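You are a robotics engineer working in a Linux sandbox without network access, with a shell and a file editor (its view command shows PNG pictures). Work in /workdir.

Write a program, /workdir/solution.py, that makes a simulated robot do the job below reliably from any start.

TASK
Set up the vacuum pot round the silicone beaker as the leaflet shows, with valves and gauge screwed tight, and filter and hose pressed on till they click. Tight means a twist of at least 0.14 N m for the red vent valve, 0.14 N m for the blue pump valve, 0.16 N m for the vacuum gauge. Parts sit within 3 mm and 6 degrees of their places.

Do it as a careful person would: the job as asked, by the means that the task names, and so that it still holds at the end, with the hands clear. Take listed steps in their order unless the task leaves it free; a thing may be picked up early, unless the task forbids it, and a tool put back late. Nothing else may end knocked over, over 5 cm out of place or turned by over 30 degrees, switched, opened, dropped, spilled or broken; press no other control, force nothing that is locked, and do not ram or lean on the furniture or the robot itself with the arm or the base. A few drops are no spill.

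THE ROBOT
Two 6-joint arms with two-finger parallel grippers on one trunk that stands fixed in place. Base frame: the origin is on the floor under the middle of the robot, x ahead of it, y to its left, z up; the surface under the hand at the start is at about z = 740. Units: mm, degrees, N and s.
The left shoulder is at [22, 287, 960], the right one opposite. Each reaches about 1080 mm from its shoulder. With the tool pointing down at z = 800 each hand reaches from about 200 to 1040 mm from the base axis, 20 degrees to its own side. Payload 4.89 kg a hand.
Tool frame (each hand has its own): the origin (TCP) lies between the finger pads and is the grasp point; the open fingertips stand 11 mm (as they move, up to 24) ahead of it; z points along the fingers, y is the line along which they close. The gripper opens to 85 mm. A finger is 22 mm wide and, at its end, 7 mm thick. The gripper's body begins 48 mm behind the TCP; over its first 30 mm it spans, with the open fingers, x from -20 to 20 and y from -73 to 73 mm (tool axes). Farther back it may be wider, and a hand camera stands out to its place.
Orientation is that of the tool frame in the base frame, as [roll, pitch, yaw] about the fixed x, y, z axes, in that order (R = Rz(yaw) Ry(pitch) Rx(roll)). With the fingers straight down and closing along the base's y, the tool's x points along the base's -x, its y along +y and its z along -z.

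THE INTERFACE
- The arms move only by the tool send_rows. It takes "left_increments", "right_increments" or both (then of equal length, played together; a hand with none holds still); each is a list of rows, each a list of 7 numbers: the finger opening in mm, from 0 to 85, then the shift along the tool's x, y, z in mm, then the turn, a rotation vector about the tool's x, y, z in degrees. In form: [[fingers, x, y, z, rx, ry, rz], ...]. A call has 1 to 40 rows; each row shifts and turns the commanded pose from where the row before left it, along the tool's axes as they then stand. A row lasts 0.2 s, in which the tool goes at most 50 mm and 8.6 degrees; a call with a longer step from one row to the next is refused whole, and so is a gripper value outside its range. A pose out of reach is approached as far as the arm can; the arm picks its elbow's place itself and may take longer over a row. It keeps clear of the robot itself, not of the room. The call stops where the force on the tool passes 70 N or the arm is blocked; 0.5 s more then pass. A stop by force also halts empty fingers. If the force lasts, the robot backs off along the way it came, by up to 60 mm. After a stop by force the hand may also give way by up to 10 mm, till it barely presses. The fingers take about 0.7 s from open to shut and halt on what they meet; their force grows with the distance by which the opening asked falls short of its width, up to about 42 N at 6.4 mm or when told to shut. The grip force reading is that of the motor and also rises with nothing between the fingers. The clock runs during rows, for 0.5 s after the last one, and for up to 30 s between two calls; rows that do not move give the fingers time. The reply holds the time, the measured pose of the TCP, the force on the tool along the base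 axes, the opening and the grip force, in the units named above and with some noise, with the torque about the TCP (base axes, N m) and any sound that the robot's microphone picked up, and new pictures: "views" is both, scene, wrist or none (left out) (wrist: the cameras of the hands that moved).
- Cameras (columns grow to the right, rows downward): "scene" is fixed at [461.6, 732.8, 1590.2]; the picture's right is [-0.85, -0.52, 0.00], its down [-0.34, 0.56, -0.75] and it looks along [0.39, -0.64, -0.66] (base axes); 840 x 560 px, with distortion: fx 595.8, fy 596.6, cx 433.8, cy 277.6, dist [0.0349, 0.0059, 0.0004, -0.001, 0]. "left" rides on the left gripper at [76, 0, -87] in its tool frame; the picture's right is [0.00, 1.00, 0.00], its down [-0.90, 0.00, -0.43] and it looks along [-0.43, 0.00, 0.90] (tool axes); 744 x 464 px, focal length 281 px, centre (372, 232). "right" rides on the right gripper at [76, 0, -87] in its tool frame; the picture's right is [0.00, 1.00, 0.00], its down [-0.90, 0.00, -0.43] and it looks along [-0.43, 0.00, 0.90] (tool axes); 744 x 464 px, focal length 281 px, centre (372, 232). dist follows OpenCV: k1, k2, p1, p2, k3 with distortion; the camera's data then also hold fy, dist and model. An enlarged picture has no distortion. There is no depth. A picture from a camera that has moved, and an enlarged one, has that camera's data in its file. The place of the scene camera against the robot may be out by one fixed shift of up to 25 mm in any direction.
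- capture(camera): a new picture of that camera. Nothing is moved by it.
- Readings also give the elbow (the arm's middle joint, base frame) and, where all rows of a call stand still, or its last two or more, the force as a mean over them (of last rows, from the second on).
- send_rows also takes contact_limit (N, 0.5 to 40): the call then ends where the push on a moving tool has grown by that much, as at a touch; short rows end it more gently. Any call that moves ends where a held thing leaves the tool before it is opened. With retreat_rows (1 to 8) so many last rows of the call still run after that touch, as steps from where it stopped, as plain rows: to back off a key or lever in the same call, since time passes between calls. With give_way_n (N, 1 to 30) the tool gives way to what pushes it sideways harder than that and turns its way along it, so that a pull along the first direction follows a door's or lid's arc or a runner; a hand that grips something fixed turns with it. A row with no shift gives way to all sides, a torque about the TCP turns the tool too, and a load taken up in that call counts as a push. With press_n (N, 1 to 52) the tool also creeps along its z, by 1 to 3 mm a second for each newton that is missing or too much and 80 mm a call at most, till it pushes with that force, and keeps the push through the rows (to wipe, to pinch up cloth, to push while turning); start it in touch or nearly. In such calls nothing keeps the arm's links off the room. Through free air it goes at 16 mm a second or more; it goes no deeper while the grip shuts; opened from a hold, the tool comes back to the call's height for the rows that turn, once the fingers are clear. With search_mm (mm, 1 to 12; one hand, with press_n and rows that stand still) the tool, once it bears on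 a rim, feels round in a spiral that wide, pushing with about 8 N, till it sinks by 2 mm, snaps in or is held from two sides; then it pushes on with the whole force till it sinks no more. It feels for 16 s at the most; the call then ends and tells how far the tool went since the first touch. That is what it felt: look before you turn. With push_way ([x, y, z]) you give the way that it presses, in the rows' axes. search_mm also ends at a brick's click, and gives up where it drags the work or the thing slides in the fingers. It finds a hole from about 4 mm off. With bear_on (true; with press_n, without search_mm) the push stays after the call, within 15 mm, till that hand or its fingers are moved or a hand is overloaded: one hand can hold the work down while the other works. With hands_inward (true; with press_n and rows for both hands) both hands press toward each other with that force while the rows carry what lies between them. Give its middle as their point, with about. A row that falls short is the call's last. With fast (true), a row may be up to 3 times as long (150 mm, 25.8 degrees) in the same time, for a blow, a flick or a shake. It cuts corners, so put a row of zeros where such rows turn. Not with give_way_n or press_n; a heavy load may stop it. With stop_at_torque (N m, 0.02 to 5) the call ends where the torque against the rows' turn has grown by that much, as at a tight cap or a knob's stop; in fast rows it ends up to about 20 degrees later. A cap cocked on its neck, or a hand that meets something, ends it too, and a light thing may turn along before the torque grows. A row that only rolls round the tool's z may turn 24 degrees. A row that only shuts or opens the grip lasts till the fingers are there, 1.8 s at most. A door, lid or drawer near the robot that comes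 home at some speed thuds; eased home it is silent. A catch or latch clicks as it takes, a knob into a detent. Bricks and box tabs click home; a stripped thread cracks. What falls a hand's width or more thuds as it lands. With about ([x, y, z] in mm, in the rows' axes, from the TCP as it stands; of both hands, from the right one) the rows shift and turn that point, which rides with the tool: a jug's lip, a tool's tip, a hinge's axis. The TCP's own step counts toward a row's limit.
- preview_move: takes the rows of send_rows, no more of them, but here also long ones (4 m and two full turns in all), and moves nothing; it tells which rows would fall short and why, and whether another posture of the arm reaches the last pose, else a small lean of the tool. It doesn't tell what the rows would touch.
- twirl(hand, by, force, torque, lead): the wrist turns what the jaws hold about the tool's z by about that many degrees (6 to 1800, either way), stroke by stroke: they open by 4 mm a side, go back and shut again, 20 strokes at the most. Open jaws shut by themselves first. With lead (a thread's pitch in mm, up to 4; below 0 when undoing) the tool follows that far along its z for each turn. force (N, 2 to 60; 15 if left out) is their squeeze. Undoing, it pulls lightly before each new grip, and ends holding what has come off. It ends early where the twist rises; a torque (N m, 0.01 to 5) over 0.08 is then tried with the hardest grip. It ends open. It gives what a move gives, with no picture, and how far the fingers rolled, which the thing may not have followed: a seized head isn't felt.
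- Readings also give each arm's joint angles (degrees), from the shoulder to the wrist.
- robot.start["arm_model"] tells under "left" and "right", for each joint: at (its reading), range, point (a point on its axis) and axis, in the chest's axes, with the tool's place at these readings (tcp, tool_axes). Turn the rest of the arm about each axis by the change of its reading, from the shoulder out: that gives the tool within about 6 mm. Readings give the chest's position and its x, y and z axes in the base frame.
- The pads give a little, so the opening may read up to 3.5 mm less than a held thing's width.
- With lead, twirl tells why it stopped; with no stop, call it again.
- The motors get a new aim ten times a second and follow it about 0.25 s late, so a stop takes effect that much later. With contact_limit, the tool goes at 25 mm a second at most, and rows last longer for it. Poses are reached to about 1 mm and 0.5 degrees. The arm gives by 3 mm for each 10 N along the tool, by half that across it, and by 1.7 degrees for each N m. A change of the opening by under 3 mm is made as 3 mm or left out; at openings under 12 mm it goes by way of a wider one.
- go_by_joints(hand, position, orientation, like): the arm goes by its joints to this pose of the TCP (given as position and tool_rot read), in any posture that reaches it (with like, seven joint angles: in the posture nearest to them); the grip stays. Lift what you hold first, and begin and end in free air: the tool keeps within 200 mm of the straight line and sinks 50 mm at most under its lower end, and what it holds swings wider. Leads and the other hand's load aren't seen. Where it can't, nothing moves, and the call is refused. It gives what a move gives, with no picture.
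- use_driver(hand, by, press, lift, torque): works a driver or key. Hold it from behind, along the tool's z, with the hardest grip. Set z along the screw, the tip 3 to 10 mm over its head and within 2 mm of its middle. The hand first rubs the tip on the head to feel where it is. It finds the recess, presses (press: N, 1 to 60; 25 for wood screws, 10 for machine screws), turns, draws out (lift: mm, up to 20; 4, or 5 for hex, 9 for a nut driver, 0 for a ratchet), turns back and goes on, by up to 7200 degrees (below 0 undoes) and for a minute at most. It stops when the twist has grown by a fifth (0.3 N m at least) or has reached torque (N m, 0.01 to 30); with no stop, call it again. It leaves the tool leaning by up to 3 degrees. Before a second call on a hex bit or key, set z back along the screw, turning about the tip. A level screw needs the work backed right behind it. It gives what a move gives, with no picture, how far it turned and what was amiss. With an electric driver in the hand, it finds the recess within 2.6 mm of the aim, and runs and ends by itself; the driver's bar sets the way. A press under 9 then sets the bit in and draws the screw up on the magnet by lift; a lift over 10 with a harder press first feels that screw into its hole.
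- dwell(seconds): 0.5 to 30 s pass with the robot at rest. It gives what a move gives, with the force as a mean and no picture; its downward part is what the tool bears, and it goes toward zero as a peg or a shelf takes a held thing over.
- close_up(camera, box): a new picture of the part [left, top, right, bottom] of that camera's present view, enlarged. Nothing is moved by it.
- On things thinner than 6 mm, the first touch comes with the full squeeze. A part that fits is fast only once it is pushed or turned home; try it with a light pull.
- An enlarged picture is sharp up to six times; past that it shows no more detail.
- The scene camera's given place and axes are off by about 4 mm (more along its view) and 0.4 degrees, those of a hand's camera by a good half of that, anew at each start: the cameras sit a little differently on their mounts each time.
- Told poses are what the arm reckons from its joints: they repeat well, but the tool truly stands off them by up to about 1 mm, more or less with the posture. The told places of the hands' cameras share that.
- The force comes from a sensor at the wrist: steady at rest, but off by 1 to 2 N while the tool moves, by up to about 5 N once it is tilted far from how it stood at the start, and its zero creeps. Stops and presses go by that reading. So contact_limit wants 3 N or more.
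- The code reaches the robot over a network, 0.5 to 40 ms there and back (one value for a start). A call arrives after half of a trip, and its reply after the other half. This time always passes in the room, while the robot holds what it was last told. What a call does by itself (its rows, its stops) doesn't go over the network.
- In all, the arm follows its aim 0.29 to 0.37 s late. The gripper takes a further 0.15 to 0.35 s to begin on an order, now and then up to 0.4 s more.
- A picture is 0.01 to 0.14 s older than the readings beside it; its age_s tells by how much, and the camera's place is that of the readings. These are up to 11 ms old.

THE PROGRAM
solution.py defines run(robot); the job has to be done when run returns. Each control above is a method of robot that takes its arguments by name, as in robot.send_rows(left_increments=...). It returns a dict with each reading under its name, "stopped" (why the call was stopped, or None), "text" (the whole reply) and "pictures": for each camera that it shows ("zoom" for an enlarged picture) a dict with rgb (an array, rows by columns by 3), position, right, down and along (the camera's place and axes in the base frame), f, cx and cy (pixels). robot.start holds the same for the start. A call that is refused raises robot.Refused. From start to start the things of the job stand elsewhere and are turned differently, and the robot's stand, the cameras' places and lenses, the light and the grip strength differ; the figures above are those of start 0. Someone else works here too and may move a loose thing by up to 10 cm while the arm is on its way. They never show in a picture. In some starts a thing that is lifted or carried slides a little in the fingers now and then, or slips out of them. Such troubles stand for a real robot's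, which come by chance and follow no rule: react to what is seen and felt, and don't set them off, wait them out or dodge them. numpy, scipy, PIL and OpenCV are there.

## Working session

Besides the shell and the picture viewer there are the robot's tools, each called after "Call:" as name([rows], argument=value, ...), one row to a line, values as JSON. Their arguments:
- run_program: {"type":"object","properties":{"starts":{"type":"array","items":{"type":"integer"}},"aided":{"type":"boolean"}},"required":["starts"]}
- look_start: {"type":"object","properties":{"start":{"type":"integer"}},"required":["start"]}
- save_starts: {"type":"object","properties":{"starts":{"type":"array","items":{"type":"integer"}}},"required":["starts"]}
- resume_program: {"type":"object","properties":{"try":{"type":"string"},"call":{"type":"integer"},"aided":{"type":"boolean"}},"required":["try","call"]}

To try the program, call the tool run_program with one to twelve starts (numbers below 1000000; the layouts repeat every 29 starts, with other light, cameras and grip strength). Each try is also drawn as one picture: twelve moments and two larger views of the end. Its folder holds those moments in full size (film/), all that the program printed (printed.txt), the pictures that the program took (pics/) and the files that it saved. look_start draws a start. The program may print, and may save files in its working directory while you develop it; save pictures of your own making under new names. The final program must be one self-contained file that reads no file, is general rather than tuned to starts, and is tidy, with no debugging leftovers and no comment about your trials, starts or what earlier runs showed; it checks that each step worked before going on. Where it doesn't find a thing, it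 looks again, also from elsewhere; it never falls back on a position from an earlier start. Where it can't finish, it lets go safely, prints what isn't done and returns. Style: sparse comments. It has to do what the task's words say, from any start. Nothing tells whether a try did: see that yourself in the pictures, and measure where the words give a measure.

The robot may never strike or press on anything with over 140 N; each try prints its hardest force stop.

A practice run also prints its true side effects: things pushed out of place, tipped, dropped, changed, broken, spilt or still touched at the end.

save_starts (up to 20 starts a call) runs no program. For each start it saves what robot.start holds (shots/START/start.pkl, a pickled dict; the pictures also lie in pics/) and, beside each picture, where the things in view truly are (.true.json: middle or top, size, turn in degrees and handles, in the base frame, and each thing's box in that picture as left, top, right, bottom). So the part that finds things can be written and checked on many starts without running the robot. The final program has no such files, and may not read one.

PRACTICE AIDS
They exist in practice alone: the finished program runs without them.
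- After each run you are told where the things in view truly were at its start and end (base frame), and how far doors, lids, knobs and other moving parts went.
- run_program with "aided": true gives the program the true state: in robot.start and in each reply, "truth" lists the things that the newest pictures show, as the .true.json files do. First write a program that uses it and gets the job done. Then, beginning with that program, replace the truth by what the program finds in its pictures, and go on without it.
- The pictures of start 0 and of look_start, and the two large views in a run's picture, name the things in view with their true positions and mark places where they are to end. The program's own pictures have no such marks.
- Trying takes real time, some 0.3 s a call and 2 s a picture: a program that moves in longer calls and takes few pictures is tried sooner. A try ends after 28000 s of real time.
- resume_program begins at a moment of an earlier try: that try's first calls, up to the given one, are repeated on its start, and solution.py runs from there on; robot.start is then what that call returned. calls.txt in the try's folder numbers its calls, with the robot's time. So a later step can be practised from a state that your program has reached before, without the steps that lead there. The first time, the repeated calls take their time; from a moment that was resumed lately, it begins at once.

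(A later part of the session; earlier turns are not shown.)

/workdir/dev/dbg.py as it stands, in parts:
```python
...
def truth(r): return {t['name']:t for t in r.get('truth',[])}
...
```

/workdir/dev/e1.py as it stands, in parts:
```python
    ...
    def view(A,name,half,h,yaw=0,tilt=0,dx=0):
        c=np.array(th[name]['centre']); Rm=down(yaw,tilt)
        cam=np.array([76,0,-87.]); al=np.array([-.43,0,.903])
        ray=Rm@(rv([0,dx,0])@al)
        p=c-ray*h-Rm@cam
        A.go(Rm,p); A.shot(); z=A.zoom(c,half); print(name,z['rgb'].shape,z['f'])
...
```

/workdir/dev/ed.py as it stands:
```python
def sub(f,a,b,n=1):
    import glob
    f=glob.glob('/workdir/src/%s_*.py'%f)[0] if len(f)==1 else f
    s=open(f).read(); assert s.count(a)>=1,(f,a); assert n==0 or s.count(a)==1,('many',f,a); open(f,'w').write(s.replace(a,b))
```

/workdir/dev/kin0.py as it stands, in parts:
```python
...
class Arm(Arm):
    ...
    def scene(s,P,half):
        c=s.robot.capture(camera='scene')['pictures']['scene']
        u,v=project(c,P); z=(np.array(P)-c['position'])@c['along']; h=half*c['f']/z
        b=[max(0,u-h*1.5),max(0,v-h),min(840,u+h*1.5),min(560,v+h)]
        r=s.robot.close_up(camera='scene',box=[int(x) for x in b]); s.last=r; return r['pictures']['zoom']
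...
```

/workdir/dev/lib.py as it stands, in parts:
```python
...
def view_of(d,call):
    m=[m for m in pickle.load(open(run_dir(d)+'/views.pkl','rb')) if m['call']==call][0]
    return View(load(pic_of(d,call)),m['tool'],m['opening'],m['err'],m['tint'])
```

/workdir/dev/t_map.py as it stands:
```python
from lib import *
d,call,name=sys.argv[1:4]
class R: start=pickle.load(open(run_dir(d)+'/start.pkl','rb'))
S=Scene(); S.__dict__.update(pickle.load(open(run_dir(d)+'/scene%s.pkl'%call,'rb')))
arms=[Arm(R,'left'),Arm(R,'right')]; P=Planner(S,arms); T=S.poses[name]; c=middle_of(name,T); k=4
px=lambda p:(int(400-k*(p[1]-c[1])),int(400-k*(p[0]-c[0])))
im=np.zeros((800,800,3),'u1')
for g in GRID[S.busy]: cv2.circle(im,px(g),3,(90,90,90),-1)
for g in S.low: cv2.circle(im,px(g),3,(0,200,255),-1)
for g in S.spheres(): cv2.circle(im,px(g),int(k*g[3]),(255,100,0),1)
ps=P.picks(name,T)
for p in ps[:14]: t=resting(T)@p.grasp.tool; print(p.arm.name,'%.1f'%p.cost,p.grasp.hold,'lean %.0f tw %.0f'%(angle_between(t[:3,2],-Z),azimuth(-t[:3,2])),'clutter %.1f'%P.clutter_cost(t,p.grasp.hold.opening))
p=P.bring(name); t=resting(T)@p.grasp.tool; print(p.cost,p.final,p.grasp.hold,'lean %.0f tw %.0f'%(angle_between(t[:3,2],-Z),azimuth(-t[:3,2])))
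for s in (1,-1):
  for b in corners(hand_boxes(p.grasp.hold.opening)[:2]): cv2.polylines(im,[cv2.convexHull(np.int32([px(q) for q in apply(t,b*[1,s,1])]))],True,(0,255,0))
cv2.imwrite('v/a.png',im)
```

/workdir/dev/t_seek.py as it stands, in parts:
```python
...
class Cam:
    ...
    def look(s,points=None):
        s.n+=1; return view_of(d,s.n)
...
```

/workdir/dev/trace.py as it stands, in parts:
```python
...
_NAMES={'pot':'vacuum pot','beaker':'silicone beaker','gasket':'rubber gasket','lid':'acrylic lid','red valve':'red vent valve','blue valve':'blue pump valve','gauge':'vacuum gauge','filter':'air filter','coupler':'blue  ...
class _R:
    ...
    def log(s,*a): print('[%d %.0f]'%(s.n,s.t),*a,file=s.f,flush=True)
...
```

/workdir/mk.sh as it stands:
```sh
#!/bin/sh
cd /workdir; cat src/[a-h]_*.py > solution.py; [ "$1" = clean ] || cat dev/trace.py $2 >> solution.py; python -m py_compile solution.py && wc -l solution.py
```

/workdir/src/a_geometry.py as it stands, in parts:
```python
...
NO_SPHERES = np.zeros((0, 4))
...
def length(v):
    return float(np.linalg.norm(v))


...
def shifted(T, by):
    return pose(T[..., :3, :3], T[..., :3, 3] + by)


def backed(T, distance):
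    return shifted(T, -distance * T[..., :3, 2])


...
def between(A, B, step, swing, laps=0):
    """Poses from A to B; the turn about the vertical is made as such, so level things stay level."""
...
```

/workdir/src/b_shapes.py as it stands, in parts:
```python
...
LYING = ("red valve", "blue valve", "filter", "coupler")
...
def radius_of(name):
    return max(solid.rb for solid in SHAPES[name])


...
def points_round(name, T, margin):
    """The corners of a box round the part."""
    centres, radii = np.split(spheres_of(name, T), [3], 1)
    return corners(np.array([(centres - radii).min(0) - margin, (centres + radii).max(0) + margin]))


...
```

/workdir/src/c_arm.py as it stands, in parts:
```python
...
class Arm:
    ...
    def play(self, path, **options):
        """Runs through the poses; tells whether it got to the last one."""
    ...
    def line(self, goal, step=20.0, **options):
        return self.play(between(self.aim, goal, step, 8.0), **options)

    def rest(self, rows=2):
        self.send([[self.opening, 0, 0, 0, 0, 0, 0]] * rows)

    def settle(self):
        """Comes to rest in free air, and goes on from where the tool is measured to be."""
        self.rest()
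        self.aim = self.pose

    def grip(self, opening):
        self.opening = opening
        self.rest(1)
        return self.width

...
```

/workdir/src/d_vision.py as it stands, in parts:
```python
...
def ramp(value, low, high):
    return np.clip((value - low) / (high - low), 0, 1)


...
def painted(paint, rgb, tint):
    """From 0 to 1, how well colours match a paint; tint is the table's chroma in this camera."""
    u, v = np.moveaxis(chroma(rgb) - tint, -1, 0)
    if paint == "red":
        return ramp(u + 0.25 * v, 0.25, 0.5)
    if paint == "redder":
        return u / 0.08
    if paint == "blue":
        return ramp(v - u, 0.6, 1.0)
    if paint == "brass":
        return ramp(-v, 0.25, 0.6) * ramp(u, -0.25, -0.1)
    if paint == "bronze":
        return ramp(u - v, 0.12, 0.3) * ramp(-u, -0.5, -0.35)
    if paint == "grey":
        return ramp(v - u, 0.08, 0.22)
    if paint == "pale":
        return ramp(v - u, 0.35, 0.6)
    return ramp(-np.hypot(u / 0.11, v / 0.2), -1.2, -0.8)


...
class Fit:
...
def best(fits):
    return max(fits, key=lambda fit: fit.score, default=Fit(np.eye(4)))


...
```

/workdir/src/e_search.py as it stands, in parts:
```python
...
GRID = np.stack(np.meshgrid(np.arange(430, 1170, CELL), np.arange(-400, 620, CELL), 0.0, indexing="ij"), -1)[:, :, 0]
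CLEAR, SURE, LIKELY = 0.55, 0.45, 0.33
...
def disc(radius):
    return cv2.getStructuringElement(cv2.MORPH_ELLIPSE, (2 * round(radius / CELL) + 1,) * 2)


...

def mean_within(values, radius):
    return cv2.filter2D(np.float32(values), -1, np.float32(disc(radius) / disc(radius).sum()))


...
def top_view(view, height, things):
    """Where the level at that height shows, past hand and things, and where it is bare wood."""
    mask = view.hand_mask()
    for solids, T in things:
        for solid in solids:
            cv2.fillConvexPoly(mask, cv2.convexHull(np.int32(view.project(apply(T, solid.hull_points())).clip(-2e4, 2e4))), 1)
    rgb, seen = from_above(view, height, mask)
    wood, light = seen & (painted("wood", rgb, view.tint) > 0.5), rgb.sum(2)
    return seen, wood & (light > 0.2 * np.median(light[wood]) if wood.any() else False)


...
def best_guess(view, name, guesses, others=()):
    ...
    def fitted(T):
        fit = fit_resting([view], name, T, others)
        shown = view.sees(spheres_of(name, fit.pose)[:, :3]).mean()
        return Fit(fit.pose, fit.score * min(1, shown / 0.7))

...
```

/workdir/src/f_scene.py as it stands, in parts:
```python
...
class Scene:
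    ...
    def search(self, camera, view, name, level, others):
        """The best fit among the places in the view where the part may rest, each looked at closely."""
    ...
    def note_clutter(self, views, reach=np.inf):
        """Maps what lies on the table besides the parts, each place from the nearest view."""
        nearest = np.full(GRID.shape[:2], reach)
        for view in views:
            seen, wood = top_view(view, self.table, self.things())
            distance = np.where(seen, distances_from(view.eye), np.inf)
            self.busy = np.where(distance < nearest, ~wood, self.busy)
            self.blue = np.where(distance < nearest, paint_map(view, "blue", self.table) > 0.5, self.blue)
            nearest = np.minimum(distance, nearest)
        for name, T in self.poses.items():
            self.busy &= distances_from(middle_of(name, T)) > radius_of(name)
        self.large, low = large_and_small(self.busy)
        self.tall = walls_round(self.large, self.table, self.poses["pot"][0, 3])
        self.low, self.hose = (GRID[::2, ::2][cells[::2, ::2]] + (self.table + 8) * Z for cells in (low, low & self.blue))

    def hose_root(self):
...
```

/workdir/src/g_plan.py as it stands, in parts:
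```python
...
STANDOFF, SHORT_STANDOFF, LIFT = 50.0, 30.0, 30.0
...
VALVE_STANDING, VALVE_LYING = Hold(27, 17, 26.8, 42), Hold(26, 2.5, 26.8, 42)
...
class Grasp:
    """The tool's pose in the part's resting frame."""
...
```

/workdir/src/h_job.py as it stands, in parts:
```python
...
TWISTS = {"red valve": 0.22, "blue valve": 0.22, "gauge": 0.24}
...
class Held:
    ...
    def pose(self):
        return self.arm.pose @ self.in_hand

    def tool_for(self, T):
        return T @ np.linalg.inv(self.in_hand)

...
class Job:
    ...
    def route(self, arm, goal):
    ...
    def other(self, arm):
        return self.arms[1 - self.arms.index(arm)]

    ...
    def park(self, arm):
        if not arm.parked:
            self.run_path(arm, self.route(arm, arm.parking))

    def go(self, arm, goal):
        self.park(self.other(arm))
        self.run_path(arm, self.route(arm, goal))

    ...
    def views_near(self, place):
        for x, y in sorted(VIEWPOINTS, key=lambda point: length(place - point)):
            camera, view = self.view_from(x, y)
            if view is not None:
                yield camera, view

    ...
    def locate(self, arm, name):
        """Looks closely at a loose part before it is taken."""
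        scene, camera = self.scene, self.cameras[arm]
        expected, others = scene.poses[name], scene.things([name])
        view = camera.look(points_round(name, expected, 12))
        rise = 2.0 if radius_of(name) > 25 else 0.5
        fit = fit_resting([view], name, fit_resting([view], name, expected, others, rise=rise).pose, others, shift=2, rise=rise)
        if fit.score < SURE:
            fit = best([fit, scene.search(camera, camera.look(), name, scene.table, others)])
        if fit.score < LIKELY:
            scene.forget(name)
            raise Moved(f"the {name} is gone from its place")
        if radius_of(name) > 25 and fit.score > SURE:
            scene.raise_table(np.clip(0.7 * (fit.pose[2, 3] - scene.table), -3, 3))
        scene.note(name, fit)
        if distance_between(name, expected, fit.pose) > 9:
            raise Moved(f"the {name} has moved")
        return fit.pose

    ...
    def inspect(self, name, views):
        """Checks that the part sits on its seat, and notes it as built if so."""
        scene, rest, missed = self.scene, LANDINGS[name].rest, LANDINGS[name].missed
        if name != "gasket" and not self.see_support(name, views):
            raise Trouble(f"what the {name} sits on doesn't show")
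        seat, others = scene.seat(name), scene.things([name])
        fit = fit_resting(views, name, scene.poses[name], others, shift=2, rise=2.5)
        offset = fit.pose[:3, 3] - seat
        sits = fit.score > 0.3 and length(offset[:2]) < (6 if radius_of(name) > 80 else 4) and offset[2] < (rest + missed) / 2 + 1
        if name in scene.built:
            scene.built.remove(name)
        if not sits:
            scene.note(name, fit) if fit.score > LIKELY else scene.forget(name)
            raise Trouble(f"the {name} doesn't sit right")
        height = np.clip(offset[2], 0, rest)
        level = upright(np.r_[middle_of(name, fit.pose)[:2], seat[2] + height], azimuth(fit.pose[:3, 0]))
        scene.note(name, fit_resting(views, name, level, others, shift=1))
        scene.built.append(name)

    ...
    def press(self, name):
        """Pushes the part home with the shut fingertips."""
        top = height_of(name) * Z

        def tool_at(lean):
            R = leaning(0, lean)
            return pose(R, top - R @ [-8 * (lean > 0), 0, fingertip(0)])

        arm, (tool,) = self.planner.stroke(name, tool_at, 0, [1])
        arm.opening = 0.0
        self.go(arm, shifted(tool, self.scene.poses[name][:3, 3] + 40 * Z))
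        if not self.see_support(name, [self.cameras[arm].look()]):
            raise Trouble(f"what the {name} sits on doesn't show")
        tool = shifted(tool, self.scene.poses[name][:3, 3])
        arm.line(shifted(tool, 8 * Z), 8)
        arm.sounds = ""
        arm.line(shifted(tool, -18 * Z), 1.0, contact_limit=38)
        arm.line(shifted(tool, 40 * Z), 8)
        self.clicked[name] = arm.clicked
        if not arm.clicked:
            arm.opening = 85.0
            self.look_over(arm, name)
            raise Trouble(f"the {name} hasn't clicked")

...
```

```bash
cd /workdir && python - <<'EOF'
import sys; sys.path.insert(0,'dev')
from ed import sub
sub('d','''    if paint == "grey":''','''    if paint == "brown":
        return ramp(u, 0.06, 0.1)
    if paint == "grey":''')
sub('e','''    wood, light = seen & (painted("wood", rgb, view.tint) > 0.5), rgb.sum(2)
    return''','''    wood = seen & (painted("wood", rgb, view.tint) > 0.5) & (mean_within(painted("brown", rgb, view.tint) * seen, 6) < 0.5)
    light = rgb.sum(2)
    return''')
sub('f','''        self.low, self.hose = (GRID[::2, ::2][cells[::2, ::2]] + (self.table + 8) * Z for cells in (low, low & self.blue))
''','''        wide = cv2.morphologyEx(np.uint8(low), cv2.MORPH_OPEN, disc(10)) > 0
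        self.low = np.vstack([points_of(low, self.table + 8), points_of(wide, self.table + 16)])
        self.hose = points_of(low & self.blue, self.table + 8)
''')
sub('e','''def mean_within(''','''def points_of(cells, height):
    return GRID[::2, ::2][cells[::2, ::2]] + height * Z


def mean_within(''')
sub('e','''        return Fit(fit.pose, fit.score * min(1, shown / 0.7))''','''        return Fit(fit.pose, fit.score * min(1, shown / (0.7 if radius_of(name) > 80 else 1)))''')
sub('h','''        if fit.score < SURE:
            fit = best([fit, scene.search(''','''        if fit.score < (CLEAR if name in LYING else SURE):
            fit = best([fit, scene.search(''')
sub('h','''        sits = fit.score > 0.3 and length(offset[:2]) < (6 if radius_of(name) > 80 else 4) and offset[2] < (rest + missed) / 2 + 1
''','''        highest = missed + 2 if name in TWISTS else (rest + missed) / 2 + 1
        sits = fit.score > 0.3 and length(offset[:2]) < (6 if radius_of(name) > 80 else 4) and offset[2] < highest
''')
sub('h','''        self.go(arm, shifted(tool, self.scene.poses[name][:3, 3] + 40 * Z))''','''        self.go(arm, backed(shifted(tool, self.scene.poses[name][:3, 3]), SHORT_STANDOFF))''')
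sub('h','''        arm.line(shifted(tool, 40 * Z), 8)
''','''        arm.play(np.concatenate([between(arm.aim, shifted(tool, 8 * Z), 8, 3), between(shifted(tool, 8 * Z), backed(tool, SHORT_STANDOFF), 8, 3)]))
''')
sub('dev/t_map.py',"arms=[Arm","if len(sys.argv)>4: S.note_clutter([view_of(d,int(sys.argv[4]))],300)\narms=[Arm")
EOF
python dev/t_map.py 040_start126 242 "blue valve" 242
```

```text
right 1.5 Hold(at=np.float64(27.0), floor=2.5, width=np.float64(54.0), opening=np.float64(70.0), squeeze=0.0) lean 45 tw -144 clutter 0.0
right 1.5 Hold(at=np.float64(27.0), floor=2.5, width=np.float64(54.0), opening=np.float64(70.0), squeeze=0.0) lean 30 tw -144 clutter 0.0
right 1.5 Hold(at=np.float64(27.0), floor=2.5, width=np.float64(54.0), opening=np.float64(70.0), squeeze=0.0) lean 45 tw -144 clutter 0.0
right 1.6 Hold(at=np.float64(27.0), floor=2.5, width=np.float64(54.0), opening=np.float64(70.0), squeeze=0.0) lean 30 tw -144 clutter 0.0
left 1.8 Hold(at=np.float64(27.0), floor=2.5, width=np.float64(54.0), opening=np.float64(70.0), squeeze=0.0) lean 30 tw -144 clutter 0.0
left 1.8 Hold(at=np.float64(27.0), floor=2.5, width=np.float64(54.0), opening=np.float64(70.0), squeeze=0.0) lean 30 tw -144 clutter 0.0
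left 1.8 Hold(at=np.float64(27.0), floor=2.5, width=np.float64(54.0), opening=np.float64(70.0), squeeze=0.0) lean 45 tw -144 clutter 0.0
left 1.8 Hold(at=np.float64(27.0), floor=2.5, width=np.float64(54.0), opening=np.float64(70.0), squeeze=0.0) lean 45 tw -144 clutter 0.0
right 2.3 Hold(at=np.float64(27.0), floor=2.5, width=np.float64(54.0), opening=np.float64(70.0), squeeze=0.0) lean 15 tw -144 clutter 0.6
right 2.3 Hold(at=np.float64(27.0), floor=2.5, width=np.float64(54.0), opening=np.float64(70.0), squeeze=0.0) lean 15 tw -144 clutter 0.6
right 2.5 Hold(at=26, floor=2.5, width=26.8, opening=42, squeeze=0.0) lean 30 tw 126 clutter 2.0
right 2.5 Hold(at=26, floor=2.5, width=26.8, opening=42, squeeze=0.0) lean 30 tw 126 clutter 2.0
right 2.6 Hold(at=26, floor=2.5, width=26.8, opening=33.8, squeeze=0.0) lean 30 tw 126 clutter 0.6
right 2.6 Hold(at=26, floor=2.5, width=26.8, opening=33.8, squeeze=0.0) lean 30 tw 126 clutter 0.6
3.376766903094069 True Hold(at=26, floor=2.5, width=26.8, opening=33.8, squeeze=0.0) lean 45 tw -54
```

View /workdir/v/a.png

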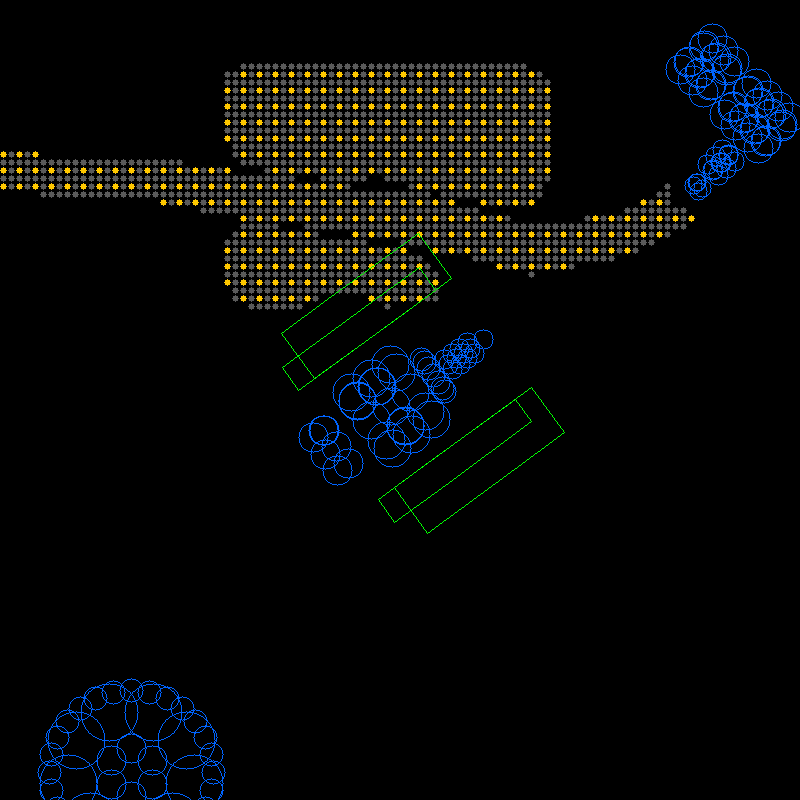

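```bash
cd /workdir && python - <<'EOF'
import sys; sys.path.insert(0,'dev')
from ed import sub
sub('e','''    wood = seen & (painted("wood", rgb, view.tint) > 0.5) & (mean_within(painted("brown", rgb, view.tint) * seen, 6) < 0.5)
    light = rgb.sum(2)
''','''    wood, light = seen & (painted("wood", rgb, view.tint) > 0.5), rgb.sum(2)
    wood &= mean_within(np.where(wood, painted("brown", rgb, view.tint), seen), 6) < 0.5
''')
sub('f','points_of(wide, self.table + 16)','points_of(wide, self.table + 19)')
EOF
python dev/t_map.py 040_start126 242 "blue valve" 242 | cut -c1-150 | tail -6
cat > dev/drop2.py <<'EOF'

# ---- forced drop near the pot, then views from above
_carry=Job.carry
def _drop(s,T):
    h=s.held; rng=np.random.default_rng(int(_rob.start['pictures']['left']['rgb'].sum()))
    if h.name==_target():
        s.park(s.other(h.arm)); path=s.route(h.arm,h.tool_for(T))
        d=np.linalg.norm(((path@h.in_hand)[:,:3,3]-T[:3,3])[:,:2],axis=1)
        k=int(np.argmax(d<=rng.uniform(0,75 if h.name=='beaker' else 150)))
        h.arm.play(path[:k+1]); _rob.log('DROP',h.name,k,len(path),h.pose[:3,3]); place=h.pose[:2,3]; h.arm.grip(min(85,h.hold.width+14)); h.arm.rest(3); h.arm.grip(0); h.arm.settle()
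        h.arm.load,s.held=NO_SPHERES,None; s.scene.last_places[h.name]=place
        _pk.dump(s.scene.__dict__,open('scene_drop.pkl','wb')); calls=[]
        for camera,view in s.views_near(place):
            calls.append(_rob.n); camera.look(points_round('pot',shifted(s.scene.poses['pot'],40*Z),110))
            if len(calls)==4: break
        _pk.dump((h.name,calls,_rob.truth[_NAMES[h.name]]),open('drop.pkl','wb')); _rob.log(_rob.truth[_NAMES[h.name]])
        raise _rob.Refused('test over')
    _carry(s,T)
Job.carry=_drop
def _target(): return TARGET
EOF
for n in beaker gasket lid; do (cat dev/drop2.py; echo "TARGET='$n'") > dev/drop_$n.py; done; ./mk.sh x dev/drop_beaker.py
```

```text
left 6.3 Hold(at=np.float64(27.0), floor=2.5, width=np.float64(54.0), opening=np.float64(61.0), squeeze=0.0) lean 30 tw -144 clutter 3.0
right 6.5 Hold(at=26, floor=2.5, width=26.8, opening=42, squeeze=0.0) lean 30 tw -54 clutter 6.0
right 6.5 Hold(at=26, floor=2.5, width=26.8, opening=42, squeeze=0.0) lean 30 tw -54 clutter 6.0
right 6.5 Hold(at=26, floor=2.5, width=26.8, opening=42, squeeze=0.0) lean 30 tw 126 clutter 6.0
right 6.5 Hold(at=26, floor=2.5, width=26.8, opening=42, squeeze=0.0) lean 30 tw 126 clutter 6.0
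7.245741197074129 True Hold(at=26, floor=2.5, width=26.8, opening=42, squeeze=0.0) lean 45 tw -54
1956 solution.py
```

View /workdir/v/a.png

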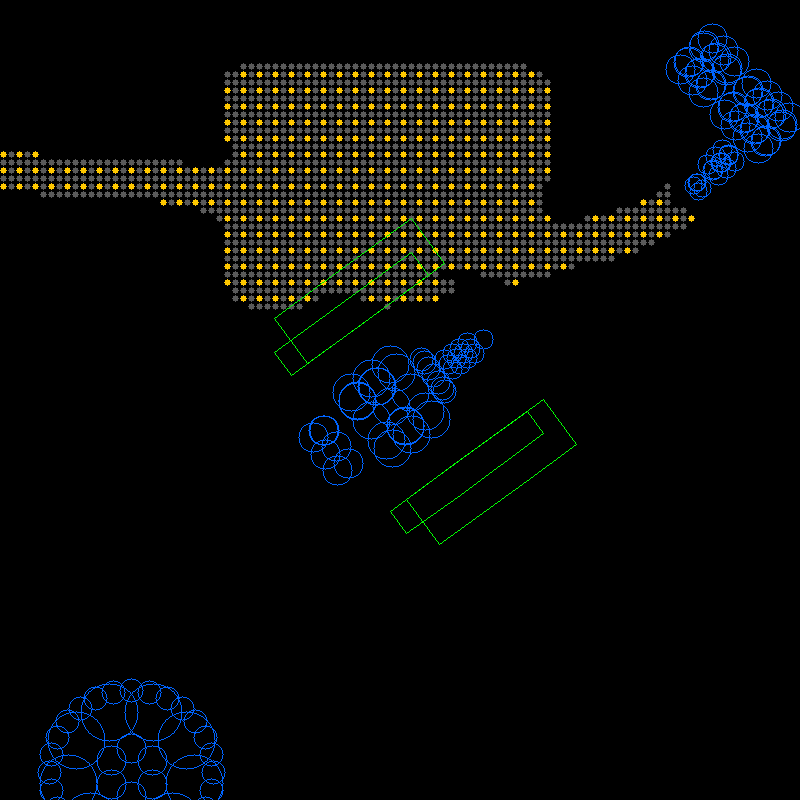

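```bash
cd /workdir && python - <<'EOF'
import sys; sys.path.insert(0,'dev')
from ed import sub
sub('g','return min(6.0, 0.6 * ramp(-gaps, -5, 0).sum())','return min(15.0, 0.7 * ramp(-gaps, -4, 2).sum())')
sub('g','''            yield Grasp(tool, replace(hold, opening=hold.width + 7), cost + 1.5)
''','''            for slide in (0, -9, 9) if hold is VALVE_LYING else (0,):
                yield Grasp(shifted(tool, slide * axis), replace(hold, opening=hold.width + 7), cost + 1.5 + abs(slide) / 6)
''')
EOF
time python dev/t_map.py 040_start126 242 "blue valve" 242 | cut -c1-150 | sed 's/np.float64//g' | (head -8; tail -1); ./mk.sh x dev/drop_beaker.py
```

```text
right 3.6 Hold(at=26, floor=2.5, width=26.8, opening=33.8, squeeze=0.0) lean 30 tw 126 clutter 0.1
right 3.6 Hold(at=26, floor=2.5, width=26.8, opening=33.8, squeeze=0.0) lean 30 tw 126 clutter 0.1
left 3.8 Hold(at=26, floor=2.5, width=26.8, opening=33.8, squeeze=0.0) lean 15 tw 126 clutter 0.1
right 3.8 Hold(at=26, floor=2.5, width=26.8, opening=33.8, squeeze=0.0) lean 15 tw 126 clutter 0.1
right 3.8 Hold(at=26, floor=2.5, width=26.8, opening=33.8, squeeze=0.0) lean 15 tw 126 clutter 0.1
left 3.8 Hold(at=26, floor=2.5, width=26.8, opening=33.8, squeeze=0.0) lean 15 tw 126 clutter 0.1
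right 3.9 Hold(at=26, floor=2.5, width=26.8, opening=33.8, squeeze=0.0) lean 30 tw -54 clutter 0.4
right 3.9 Hold(at=26, floor=2.5, width=26.8, opening=33.8, squeeze=0.0) lean 30 tw -54 clutter 0.4
1957 solution.py
real	0m2.592s
user	0m2.689s
sys	0m0.112s
```

Call:
run_program(starts=[145,146,147,148,149,150,151,152], aided=true)

```text
start 145: the program ran to its end; ended at 124 s after 86 calls; force stops 0; side effects: none; picture: runs/041_start145/film.png
truly, at the start (base frame, mm): vacuum pot middle [787.0, 30.0, 929.0], turned -93.0 degrees; silicone beaker middle [634.0, 115.0, 918.0], turned 71.0 degrees; rubber gasket middle [940.0, 270.0, 887.0], turned -90.0 degrees; acrylic lid middle [713.0, 384.0, 899.0], turned -22.0 degrees; red vent valve middle [940.0, -144.0, 891.0], turned 129.0 degrees; blue pump valve middle [616.0, -77.0, 891.0], turned -62.0 degrees; vacuum gauge middle [893.0, -247.0, 897.0], turned 138.0 degrees; air filter middle [719.0, -234.0, 887.0], turned 106.0 degrees; blue hose coupler middle [766.0, -228.0, 886.0], turned 166.0 degrees; gauge block middle [855.0, -170.0, 885.0], turned -90.0 degrees
truly, at the end (base frame, mm): vacuum pot middle [787.0, 30.0, 929.0], turned -93.0 degrees; silicone beaker middle [787.0, 30.0, 926.0], turned 74.0 degrees; rubber gasket middle [940.0, 270.0, 887.0], turned -90.0 degrees; acrylic lid middle [713.0, 384.0, 899.0], turned -22.0 degrees; red vent valve middle [940.0, -144.0, 891.0], turned 129.0 degrees; blue pump valve middle [616.0, -77.0, 891.0], turned -62.0 degrees; vacuum gauge middle [893.0, -247.0, 897.0], turned 138.0 degrees; air filter middle [719.0, -234.0, 887.0], turned 106.0 degrees; blue hose coupler middle [766.0, -228.0, 886.0], turned 166.0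 degrees
Stopped, as test over. Not done: beaker, gasket, lid, red valve, blue valve, gauge, filter, coupler.

start 146: the program ran to its end; ended at 129 s after 103 calls; force stops 0; side effects: none; picture: runs/041_start146/film.png
truly, at the start (base frame, mm): vacuum pot middle [652.0, 29.0, 929.0], turned -94.0 degrees; silicone beaker middle [695.0, -183.0, 918.0], turned 8.0 degrees; rubber gasket middle [880.0, 325.0, 887.0], turned -91.0 degrees; acrylic lid middle [667.0, 313.0, 899.0], turned -97.0 degrees; red vent valve middle [735.0, -248.0, 891.0], turned 177.0 degrees; blue pump valve middle [598.0, -200.0, 891.0], turned 153.0 degrees; vacuum gauge middle [929.0, -165.0, 897.0], turned -57.0 degrees; air filter middle [872.0, -280.0, 887.0], turned -145.0 degrees; blue hose coupler middle [858.0, -42.0, 896.0], turned -10.0 degrees; gauge block middle [805.0, -170.0, 885.0], turned -90.0 degrees
truly, at the end (base frame, mm): vacuum pot middle [652.0, 29.0, 929.0], turned -94.0 degrees; silicone beaker middle [650.0, 49.0, 924.0], turned -6.0 degrees; rubber gasket middle [880.0, 325.0, 887.0], turned -91.0 degrees; acrylic lid middle [667.0, 313.0, 899.0], turned -97.0 degrees; red vent valve middle [735.0, -248.0, 891.0], turned 177.0 degrees; blue pump valve middle [598.0, -200.0, 891.0], turned 153.0 degrees; vacuum gauge middle [929.0, -165.0, 897.0], turned -57.0 degrees; air filter middle [872.0, -280.0, 887.0], turned -145.0 degrees; blue hose coupler middle [858.0, -42.0, 896.0], turned -10.0 degrees
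Stopped, as test over. Not done: beaker, gasket, lid, red valve, blue valve, gauge, filter, coupler.

start 147: the program ran to its end; ended at 146 s after 109 calls; force stops 0; side effects: none; picture: runs/041_start147/film.png
truly, at the start (base frame, mm): vacuum pot middle [792.0, 34.0, 929.0], turned -90.0 degrees; silicone beaker middle [638.0, -177.0, 918.0], turned -96.0 degrees; rubber gasket middle [940.0, 270.0, 887.0], turned -90.0 degrees; acrylic lid middle [707.0, 338.0, 899.0], turned -145.0 degrees; red vent valve middle [712.0, -257.0, 891.0], turned -87.0 degrees; blue pump valve middle [978.0, -198.0, 891.0], turned 176.0 degrees; vacuum gauge middle [654.0, 24.0, 897.0], turned -105.0 degrees; air filter middle [633.0, -60.0, 887.0], turned -108.0 degrees; blue hose coupler middle [814.0, -261.0, 887.0], turned -135.0 degrees
truly, at the end (base frame, mm): vacuum pot middle [792.0, 34.0, 929.0], turned -90.0 degrees; silicone beaker middle [762.0, 3.0, 938.0], turned -92.0 degrees; rubber gasket middle [940.0, 270.0, 887.0], turned -90.0 degrees; acrylic lid middle [707.0, 338.0, 899.0], turned -145.0 degrees; red vent valve middle [712.0, -257.0, 891.0], turned -87.0 degrees; blue pump valve middle [978.0, -198.0, 891.0], turned 176.0 degrees; vacuum gauge middle [654.0, 24.0, 897.0], turned -105.0 degrees; air filter middle [633.0, -60.0, 887.0], turned -108.0 degrees; blue hose coupler middle [814.0, -261.0, 887.0], turned -135.0 degrees
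beaker: the beaker has moved
Stopped, as test over. Not done: beaker, gasket, lid, red valve, blue valve, gauge, filter, coupler.

start 148: the program ran to its end; ended at 123 s after 96 calls; force stops 0; side effects: none; picture: runs/041_start148/film.png
truly, at the start (base frame, mm): vacuum pot middle [735.0, 8.0, 929.0], turned -166.0 degrees; silicone beaker middle [652.0, -176.0, 918.0], turned -173.0 degrees; rubber gasket middle [935.0, 290.0, 887.0], turned -87.0 degrees; acrylic lid middle [705.0, 304.0, 899.0], turned 1.0 degrees; red vent valve middle [648.0, -256.0, 891.0], turned 167.0 degrees; blue pump valve middle [1023.0, -75.0, 891.0], turned 129.0 degrees; vacuum gauge middle [751.0, -224.0, 897.0], turned 124.0 degrees; air filter middle [891.0, -252.0, 887.0], turned 157.0 degrees; blue hose coupler middle [921.0, -196.0, 887.0], turned 114.0 degrees
truly, at the end (base frame, mm): vacuum pot middle [735.0, 8.0, 929.0], turned -166.0 degrees; silicone beaker middle [741.0, 21.0, 923.0], turned 165.0 degrees; rubber gasket middle [935.0, 290.0, 887.0], turned -87.0 degrees; acrylic lid middle [705.0, 304.0, 899.0], turned 1.0 degrees; red vent valve middle [648.0, -256.0, 891.0], turned 167.0 degrees; blue pump valve middle [1023.0, -75.0, 891.0], turned 129.0 degrees; vacuum gauge middle [751.0, -224.0, 897.0], turned 124.0 degrees; air filter middle [891.0, -252.0, 887.0], turned 157.0 degrees; blue hose coupler middle [921.0, -196.0, 887.0], turned 114.0 degrees
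Stopped, as test over. Not done: beaker, gasket, lid, red valve, blue valve, gauge, filter, coupler.

start 149: the program ran to its end; ended at 128 s after 82 calls; force stops 0; side effects: none; picture: runs/041_start149/film.png
truly, at the start (base frame, mm): vacuum pot middle [743.0, 59.0, 929.0], turned -94.0 degrees; silicone beaker middle [584.0, -144.0, 918.0], turned -142.0 degrees; rubber gasket middle [890.0, 320.0, 887.0], turned -90.0 degrees; acrylic lid middle [668.0, 437.0, 899.0], turned 98.0 degrees; red vent valve middle [756.0, -207.0, 891.0], turned 160.0 degrees; blue pump valve middle [604.0, -1.0, 891.0], turned -78.0 degrees; vacuum gauge middle [922.0, -97.0, 897.0], turned 26.0 degrees; air filter middle [673.0, -194.0, 887.0], turned -94.0 degrees; blue hose coupler middle [672.0, -124.0, 887.0], turned 166.0 degrees
truly, at the end (base frame, mm): vacuum pot middle [743.0, 59.0, 929.0], turned -94.0 degrees; silicone beaker middle [713.0, 26.0, 931.0], turned -142.0 degrees; rubber gasket middle [890.0, 320.0, 887.0], turned -90.0 degrees; acrylic lid middle [668.0, 437.0, 899.0], turned 98.0 degrees; red vent valve middle [756.0, -207.0, 891.0], turned 160.0 degrees; blue pump valve middle [604.0, -1.0, 891.0], turned -78.0 degrees; vacuum gauge middle [922.0, -97.0, 897.0], turned 26.0 degrees; air filter middle [673.0, -194.0, 887.0], turned -94.0 degrees; blue hose coupler middle [672.0, -124.0, 887.0], turned 162.0 degrees
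Stopped, as test over. Not done: beaker, gasket, lid, red valve, blue valve, gauge, filter, coupler.

start 150: the program ran to its end; ended at 123 s after 87 calls; force stops 0; side effects: none; picture: runs/041_start150/film.png
truly, at the start (base frame, mm): vacuum pot middle [655.0, 30.0, 929.0], turned -89.0 degrees; silicone beaker middle [809.0, -69.0, 918.0], turned 138.0 degrees; rubber gasket middle [859.0, 377.0, 887.0], turned 102.0 degrees; acrylic lid middle [624.0, 370.0, 899.0], turned 178.0 degrees; red vent valve middle [740.0, 212.0, 891.0], turned 131.0 degrees; blue pump valve middle [609.0, -211.0, 891.0], turned -152.0 degrees; vacuum gauge middle [941.0, -84.0, 897.0], turned 35.0 degrees; air filter middle [939.0, -186.0, 887.0], turned 69.0 degrees; blue hose coupler middle [827.0, 46.0, 887.0], turned 8.0 degrees; gauge block middle [805.0, -170.0, 885.0], turned -90.0 degrees
truly, at the end (base frame, mm): vacuum pot middle [655.0, 30.0, 929.0], turned -89.0 degrees; silicone beaker middle [674.0, 19.0, 925.0], turned 126.0 degrees; rubber gasket middle [859.0, 377.0, 887.0], turned 102.0 degrees; acrylic lid middle [624.0, 370.0, 899.0], turned 178.0 degrees; red vent valve middle [740.0, 212.0, 891.0], turned 131.0 degrees; blue pump valve middle [609.0, -211.0, 891.0], turned -152.0 degrees; vacuum gauge middle [941.0, -84.0, 897.0], turned 35.0 degrees; air filter middle [939.0, -186.0, 887.0], turned 69.0 degrees; blue hose coupler middle [827.0, 46.0, 887.0], turned 8.0 degrees
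Stopped, as test over. Not done: beaker, gasket, lid, red valve, blue valve, gauge, filter, coupler.

start 151: the program ran to its end; ended at 118 s after 96 calls; force stops 0; side effects: none; picture: runs/041_start151/film.png
truly, at the start (base frame, mm): vacuum pot middle [663.0, 104.0, 929.0], turned 179.0 degrees; silicone beaker middle [635.0, -45.0, 918.0], turned 35.0 degrees; rubber gasket middle [870.0, 352.0, 887.0], turned -88.0 degrees; acrylic lid middle [633.0, 328.0, 899.0], turned -26.0 degrees; red vent valve middle [604.0, -195.0, 891.0], turned -148.0 degrees; blue pump valve middle [538.0, -108.0, 891.0], turned -34.0 degrees; vacuum gauge middle [625.0, -127.0, 897.0], turned 6.0 degrees; air filter middle [766.0, -40.0, 887.0], turned 170.0 degrees; blue hose coupler middle [922.0, -41.0, 887.0], turned -12.0 degrees; gauge block middle [805.0, -120.0, 885.0], turned -90.0 degrees
truly, at the end (base frame, mm): vacuum pot middle [663.0, 104.0, 929.0], turned 179.0 degrees; silicone beaker middle [646.0, 64.0, 937.0], turned 31.0 degrees; rubber gasket middle [870.0, 352.0, 887.0], turned -88.0 degrees; acrylic lid middle [633.0, 328.0, 899.0], turned -26.0 degrees; red vent valve middle [604.0, -195.0, 891.0], turned -148.0 degrees; blue pump valve middle [538.0, -108.0, 891.0], turned -34.0 degrees; vacuum gauge middle [625.0, -127.0, 897.0], turned 6.0 degrees; air filter middle [766.0, -40.0, 887.0], turned 170.0 degrees; blue hose coupler middle [922.0, -41.0, 887.0], turned -12.0 degrees
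Stopped, as test over. Not done: beaker, gasket, lid, red valve, blue valve, gauge, filter, coupler.

start 152: the program ran to its end; ended at 128 s after 100 calls; force stops 0; side effects: none; picture: runs/041_start152/film.png
truly, at the start (base frame, mm): vacuum pot middle [651.0, 28.0, 929.0], turned 20.0 degrees; silicone beaker middle [713.0, -190.0, 918.0], turned -90.0 degrees; rubber gasket middle [890.0, 270.0, 887.0], turned -90.0 degrees; acrylic lid middle [665.0, 296.0, 899.0], turned -106.0 degrees; red vent valve middle [567.0, -266.0, 891.0], turned 140.0 degrees; blue pump valve middle [627.0, -174.0, 891.0], turned 82.0 degrees; vacuum gauge middle [965.0, -186.0, 897.0], turned 165.0 degrees; air filter middle [833.0, 29.0, 887.0], turned -142.0 degrees; blue hose coupler middle [842.0, -254.0, 887.0], turned -145.0 degrees
truly, at the end (base frame, mm): vacuum pot middle [651.0, 28.0, 929.0], turned 20.0 degrees; silicone beaker middle [662.0, -14.0, 938.0], turned -90.0 degrees; rubber gasket middle [890.0, 270.0, 887.0], turned -90.0 degrees; acrylic lid middle [665.0, 296.0, 899.0], turned -106.0 degrees; red vent valve middle [567.0, -266.0, 891.0], turned 140.0 degrees; blue pump valve middle [627.0, -174.0, 891.0], turned 82.0 degrees; vacuum gauge middle [965.0, -186.0, 897.0], turned 165.0 degrees; air filter middle [833.0, 29.0, 887.0], turned -142.0 degrees; blue hose coupler middle [842.0, -254.0, 887.0], turned -145.0 degrees
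Stopped, as test over. Not done: beaker, gasket, lid, red valve, blue valve, gauge, filter, coupler.
```

```bash
cd /workdir; (cat dev/drop2.py; echo "def _target(): return ['gasket','lid'][int(_rob.start['pictures']['right']['rgb'].sum())%2]") > dev/drop_gl.py; ./mk.sh x dev/drop_gl.py; grep -h "name" runs/041*/trace.txt | cut -c1-260
```

```text
1957 solution.py
[84 120] {'name': 'silicone beaker', 'centre': [787.0, 30.0, 926.0], 'size': [57.0, 57.0, 80.0], 'yaw': 74.0, 'tilt': 0, 'foot_top_z': [886.0, 966.0]}
[101 125] {'name': 'silicone beaker', 'centre': [650.0, 49.0, 924.0], 'size': [57.0, 57.0, 80.0], 'yaw': -6.0, 'tilt': 62, 'foot_top_z': [877.0, 971.0]}
[107 143] {'name': 'silicone beaker', 'centre': [762.0, 3.0, 938.0], 'size': [57.0, 57.0, 80.0], 'yaw': -92.0, 'tilt': 18, 'foot_top_z': [887.0, 988.0]}
[94 119] {'name': 'silicone beaker', 'centre': [741.0, 21.0, 923.0], 'size': [57.0, 57.0, 80.0], 'yaw': 165.0, 'tilt': 65, 'foot_top_z': [872.0, 975.0]}
[80 124] {'name': 'silicone beaker', 'centre': [713.0, 26.0, 931.0], 'size': [57.0, 57.0, 80.0], 'yaw': -142.0, 'tilt': 30, 'foot_top_z': [877.0, 986.0]}
[85 120] {'name': 'silicone beaker', 'centre': [674.0, 19.0, 925.0], 'size': [57.0, 57.0, 80.0], 'yaw': 126.0, 'tilt': 59, 'foot_top_z': [876.0, 975.0]}
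[94 115] {'name': 'silicone beaker', 'centre': [646.0, 64.0, 937.0], 'size': [57.0, 57.0, 80.0], 'yaw': 31.0, 'tilt': 16, 'foot_top_z': [888.0, 987.0]}
[98 124] {'name': 'silicone beaker', 'centre': [662.0, -14.0, 938.0], 'size': [57.0, 57.0, 80.0], 'yaw': -90.0, 'tilt': 19, 'foot_top_z': [890.0, 986.0]}
```

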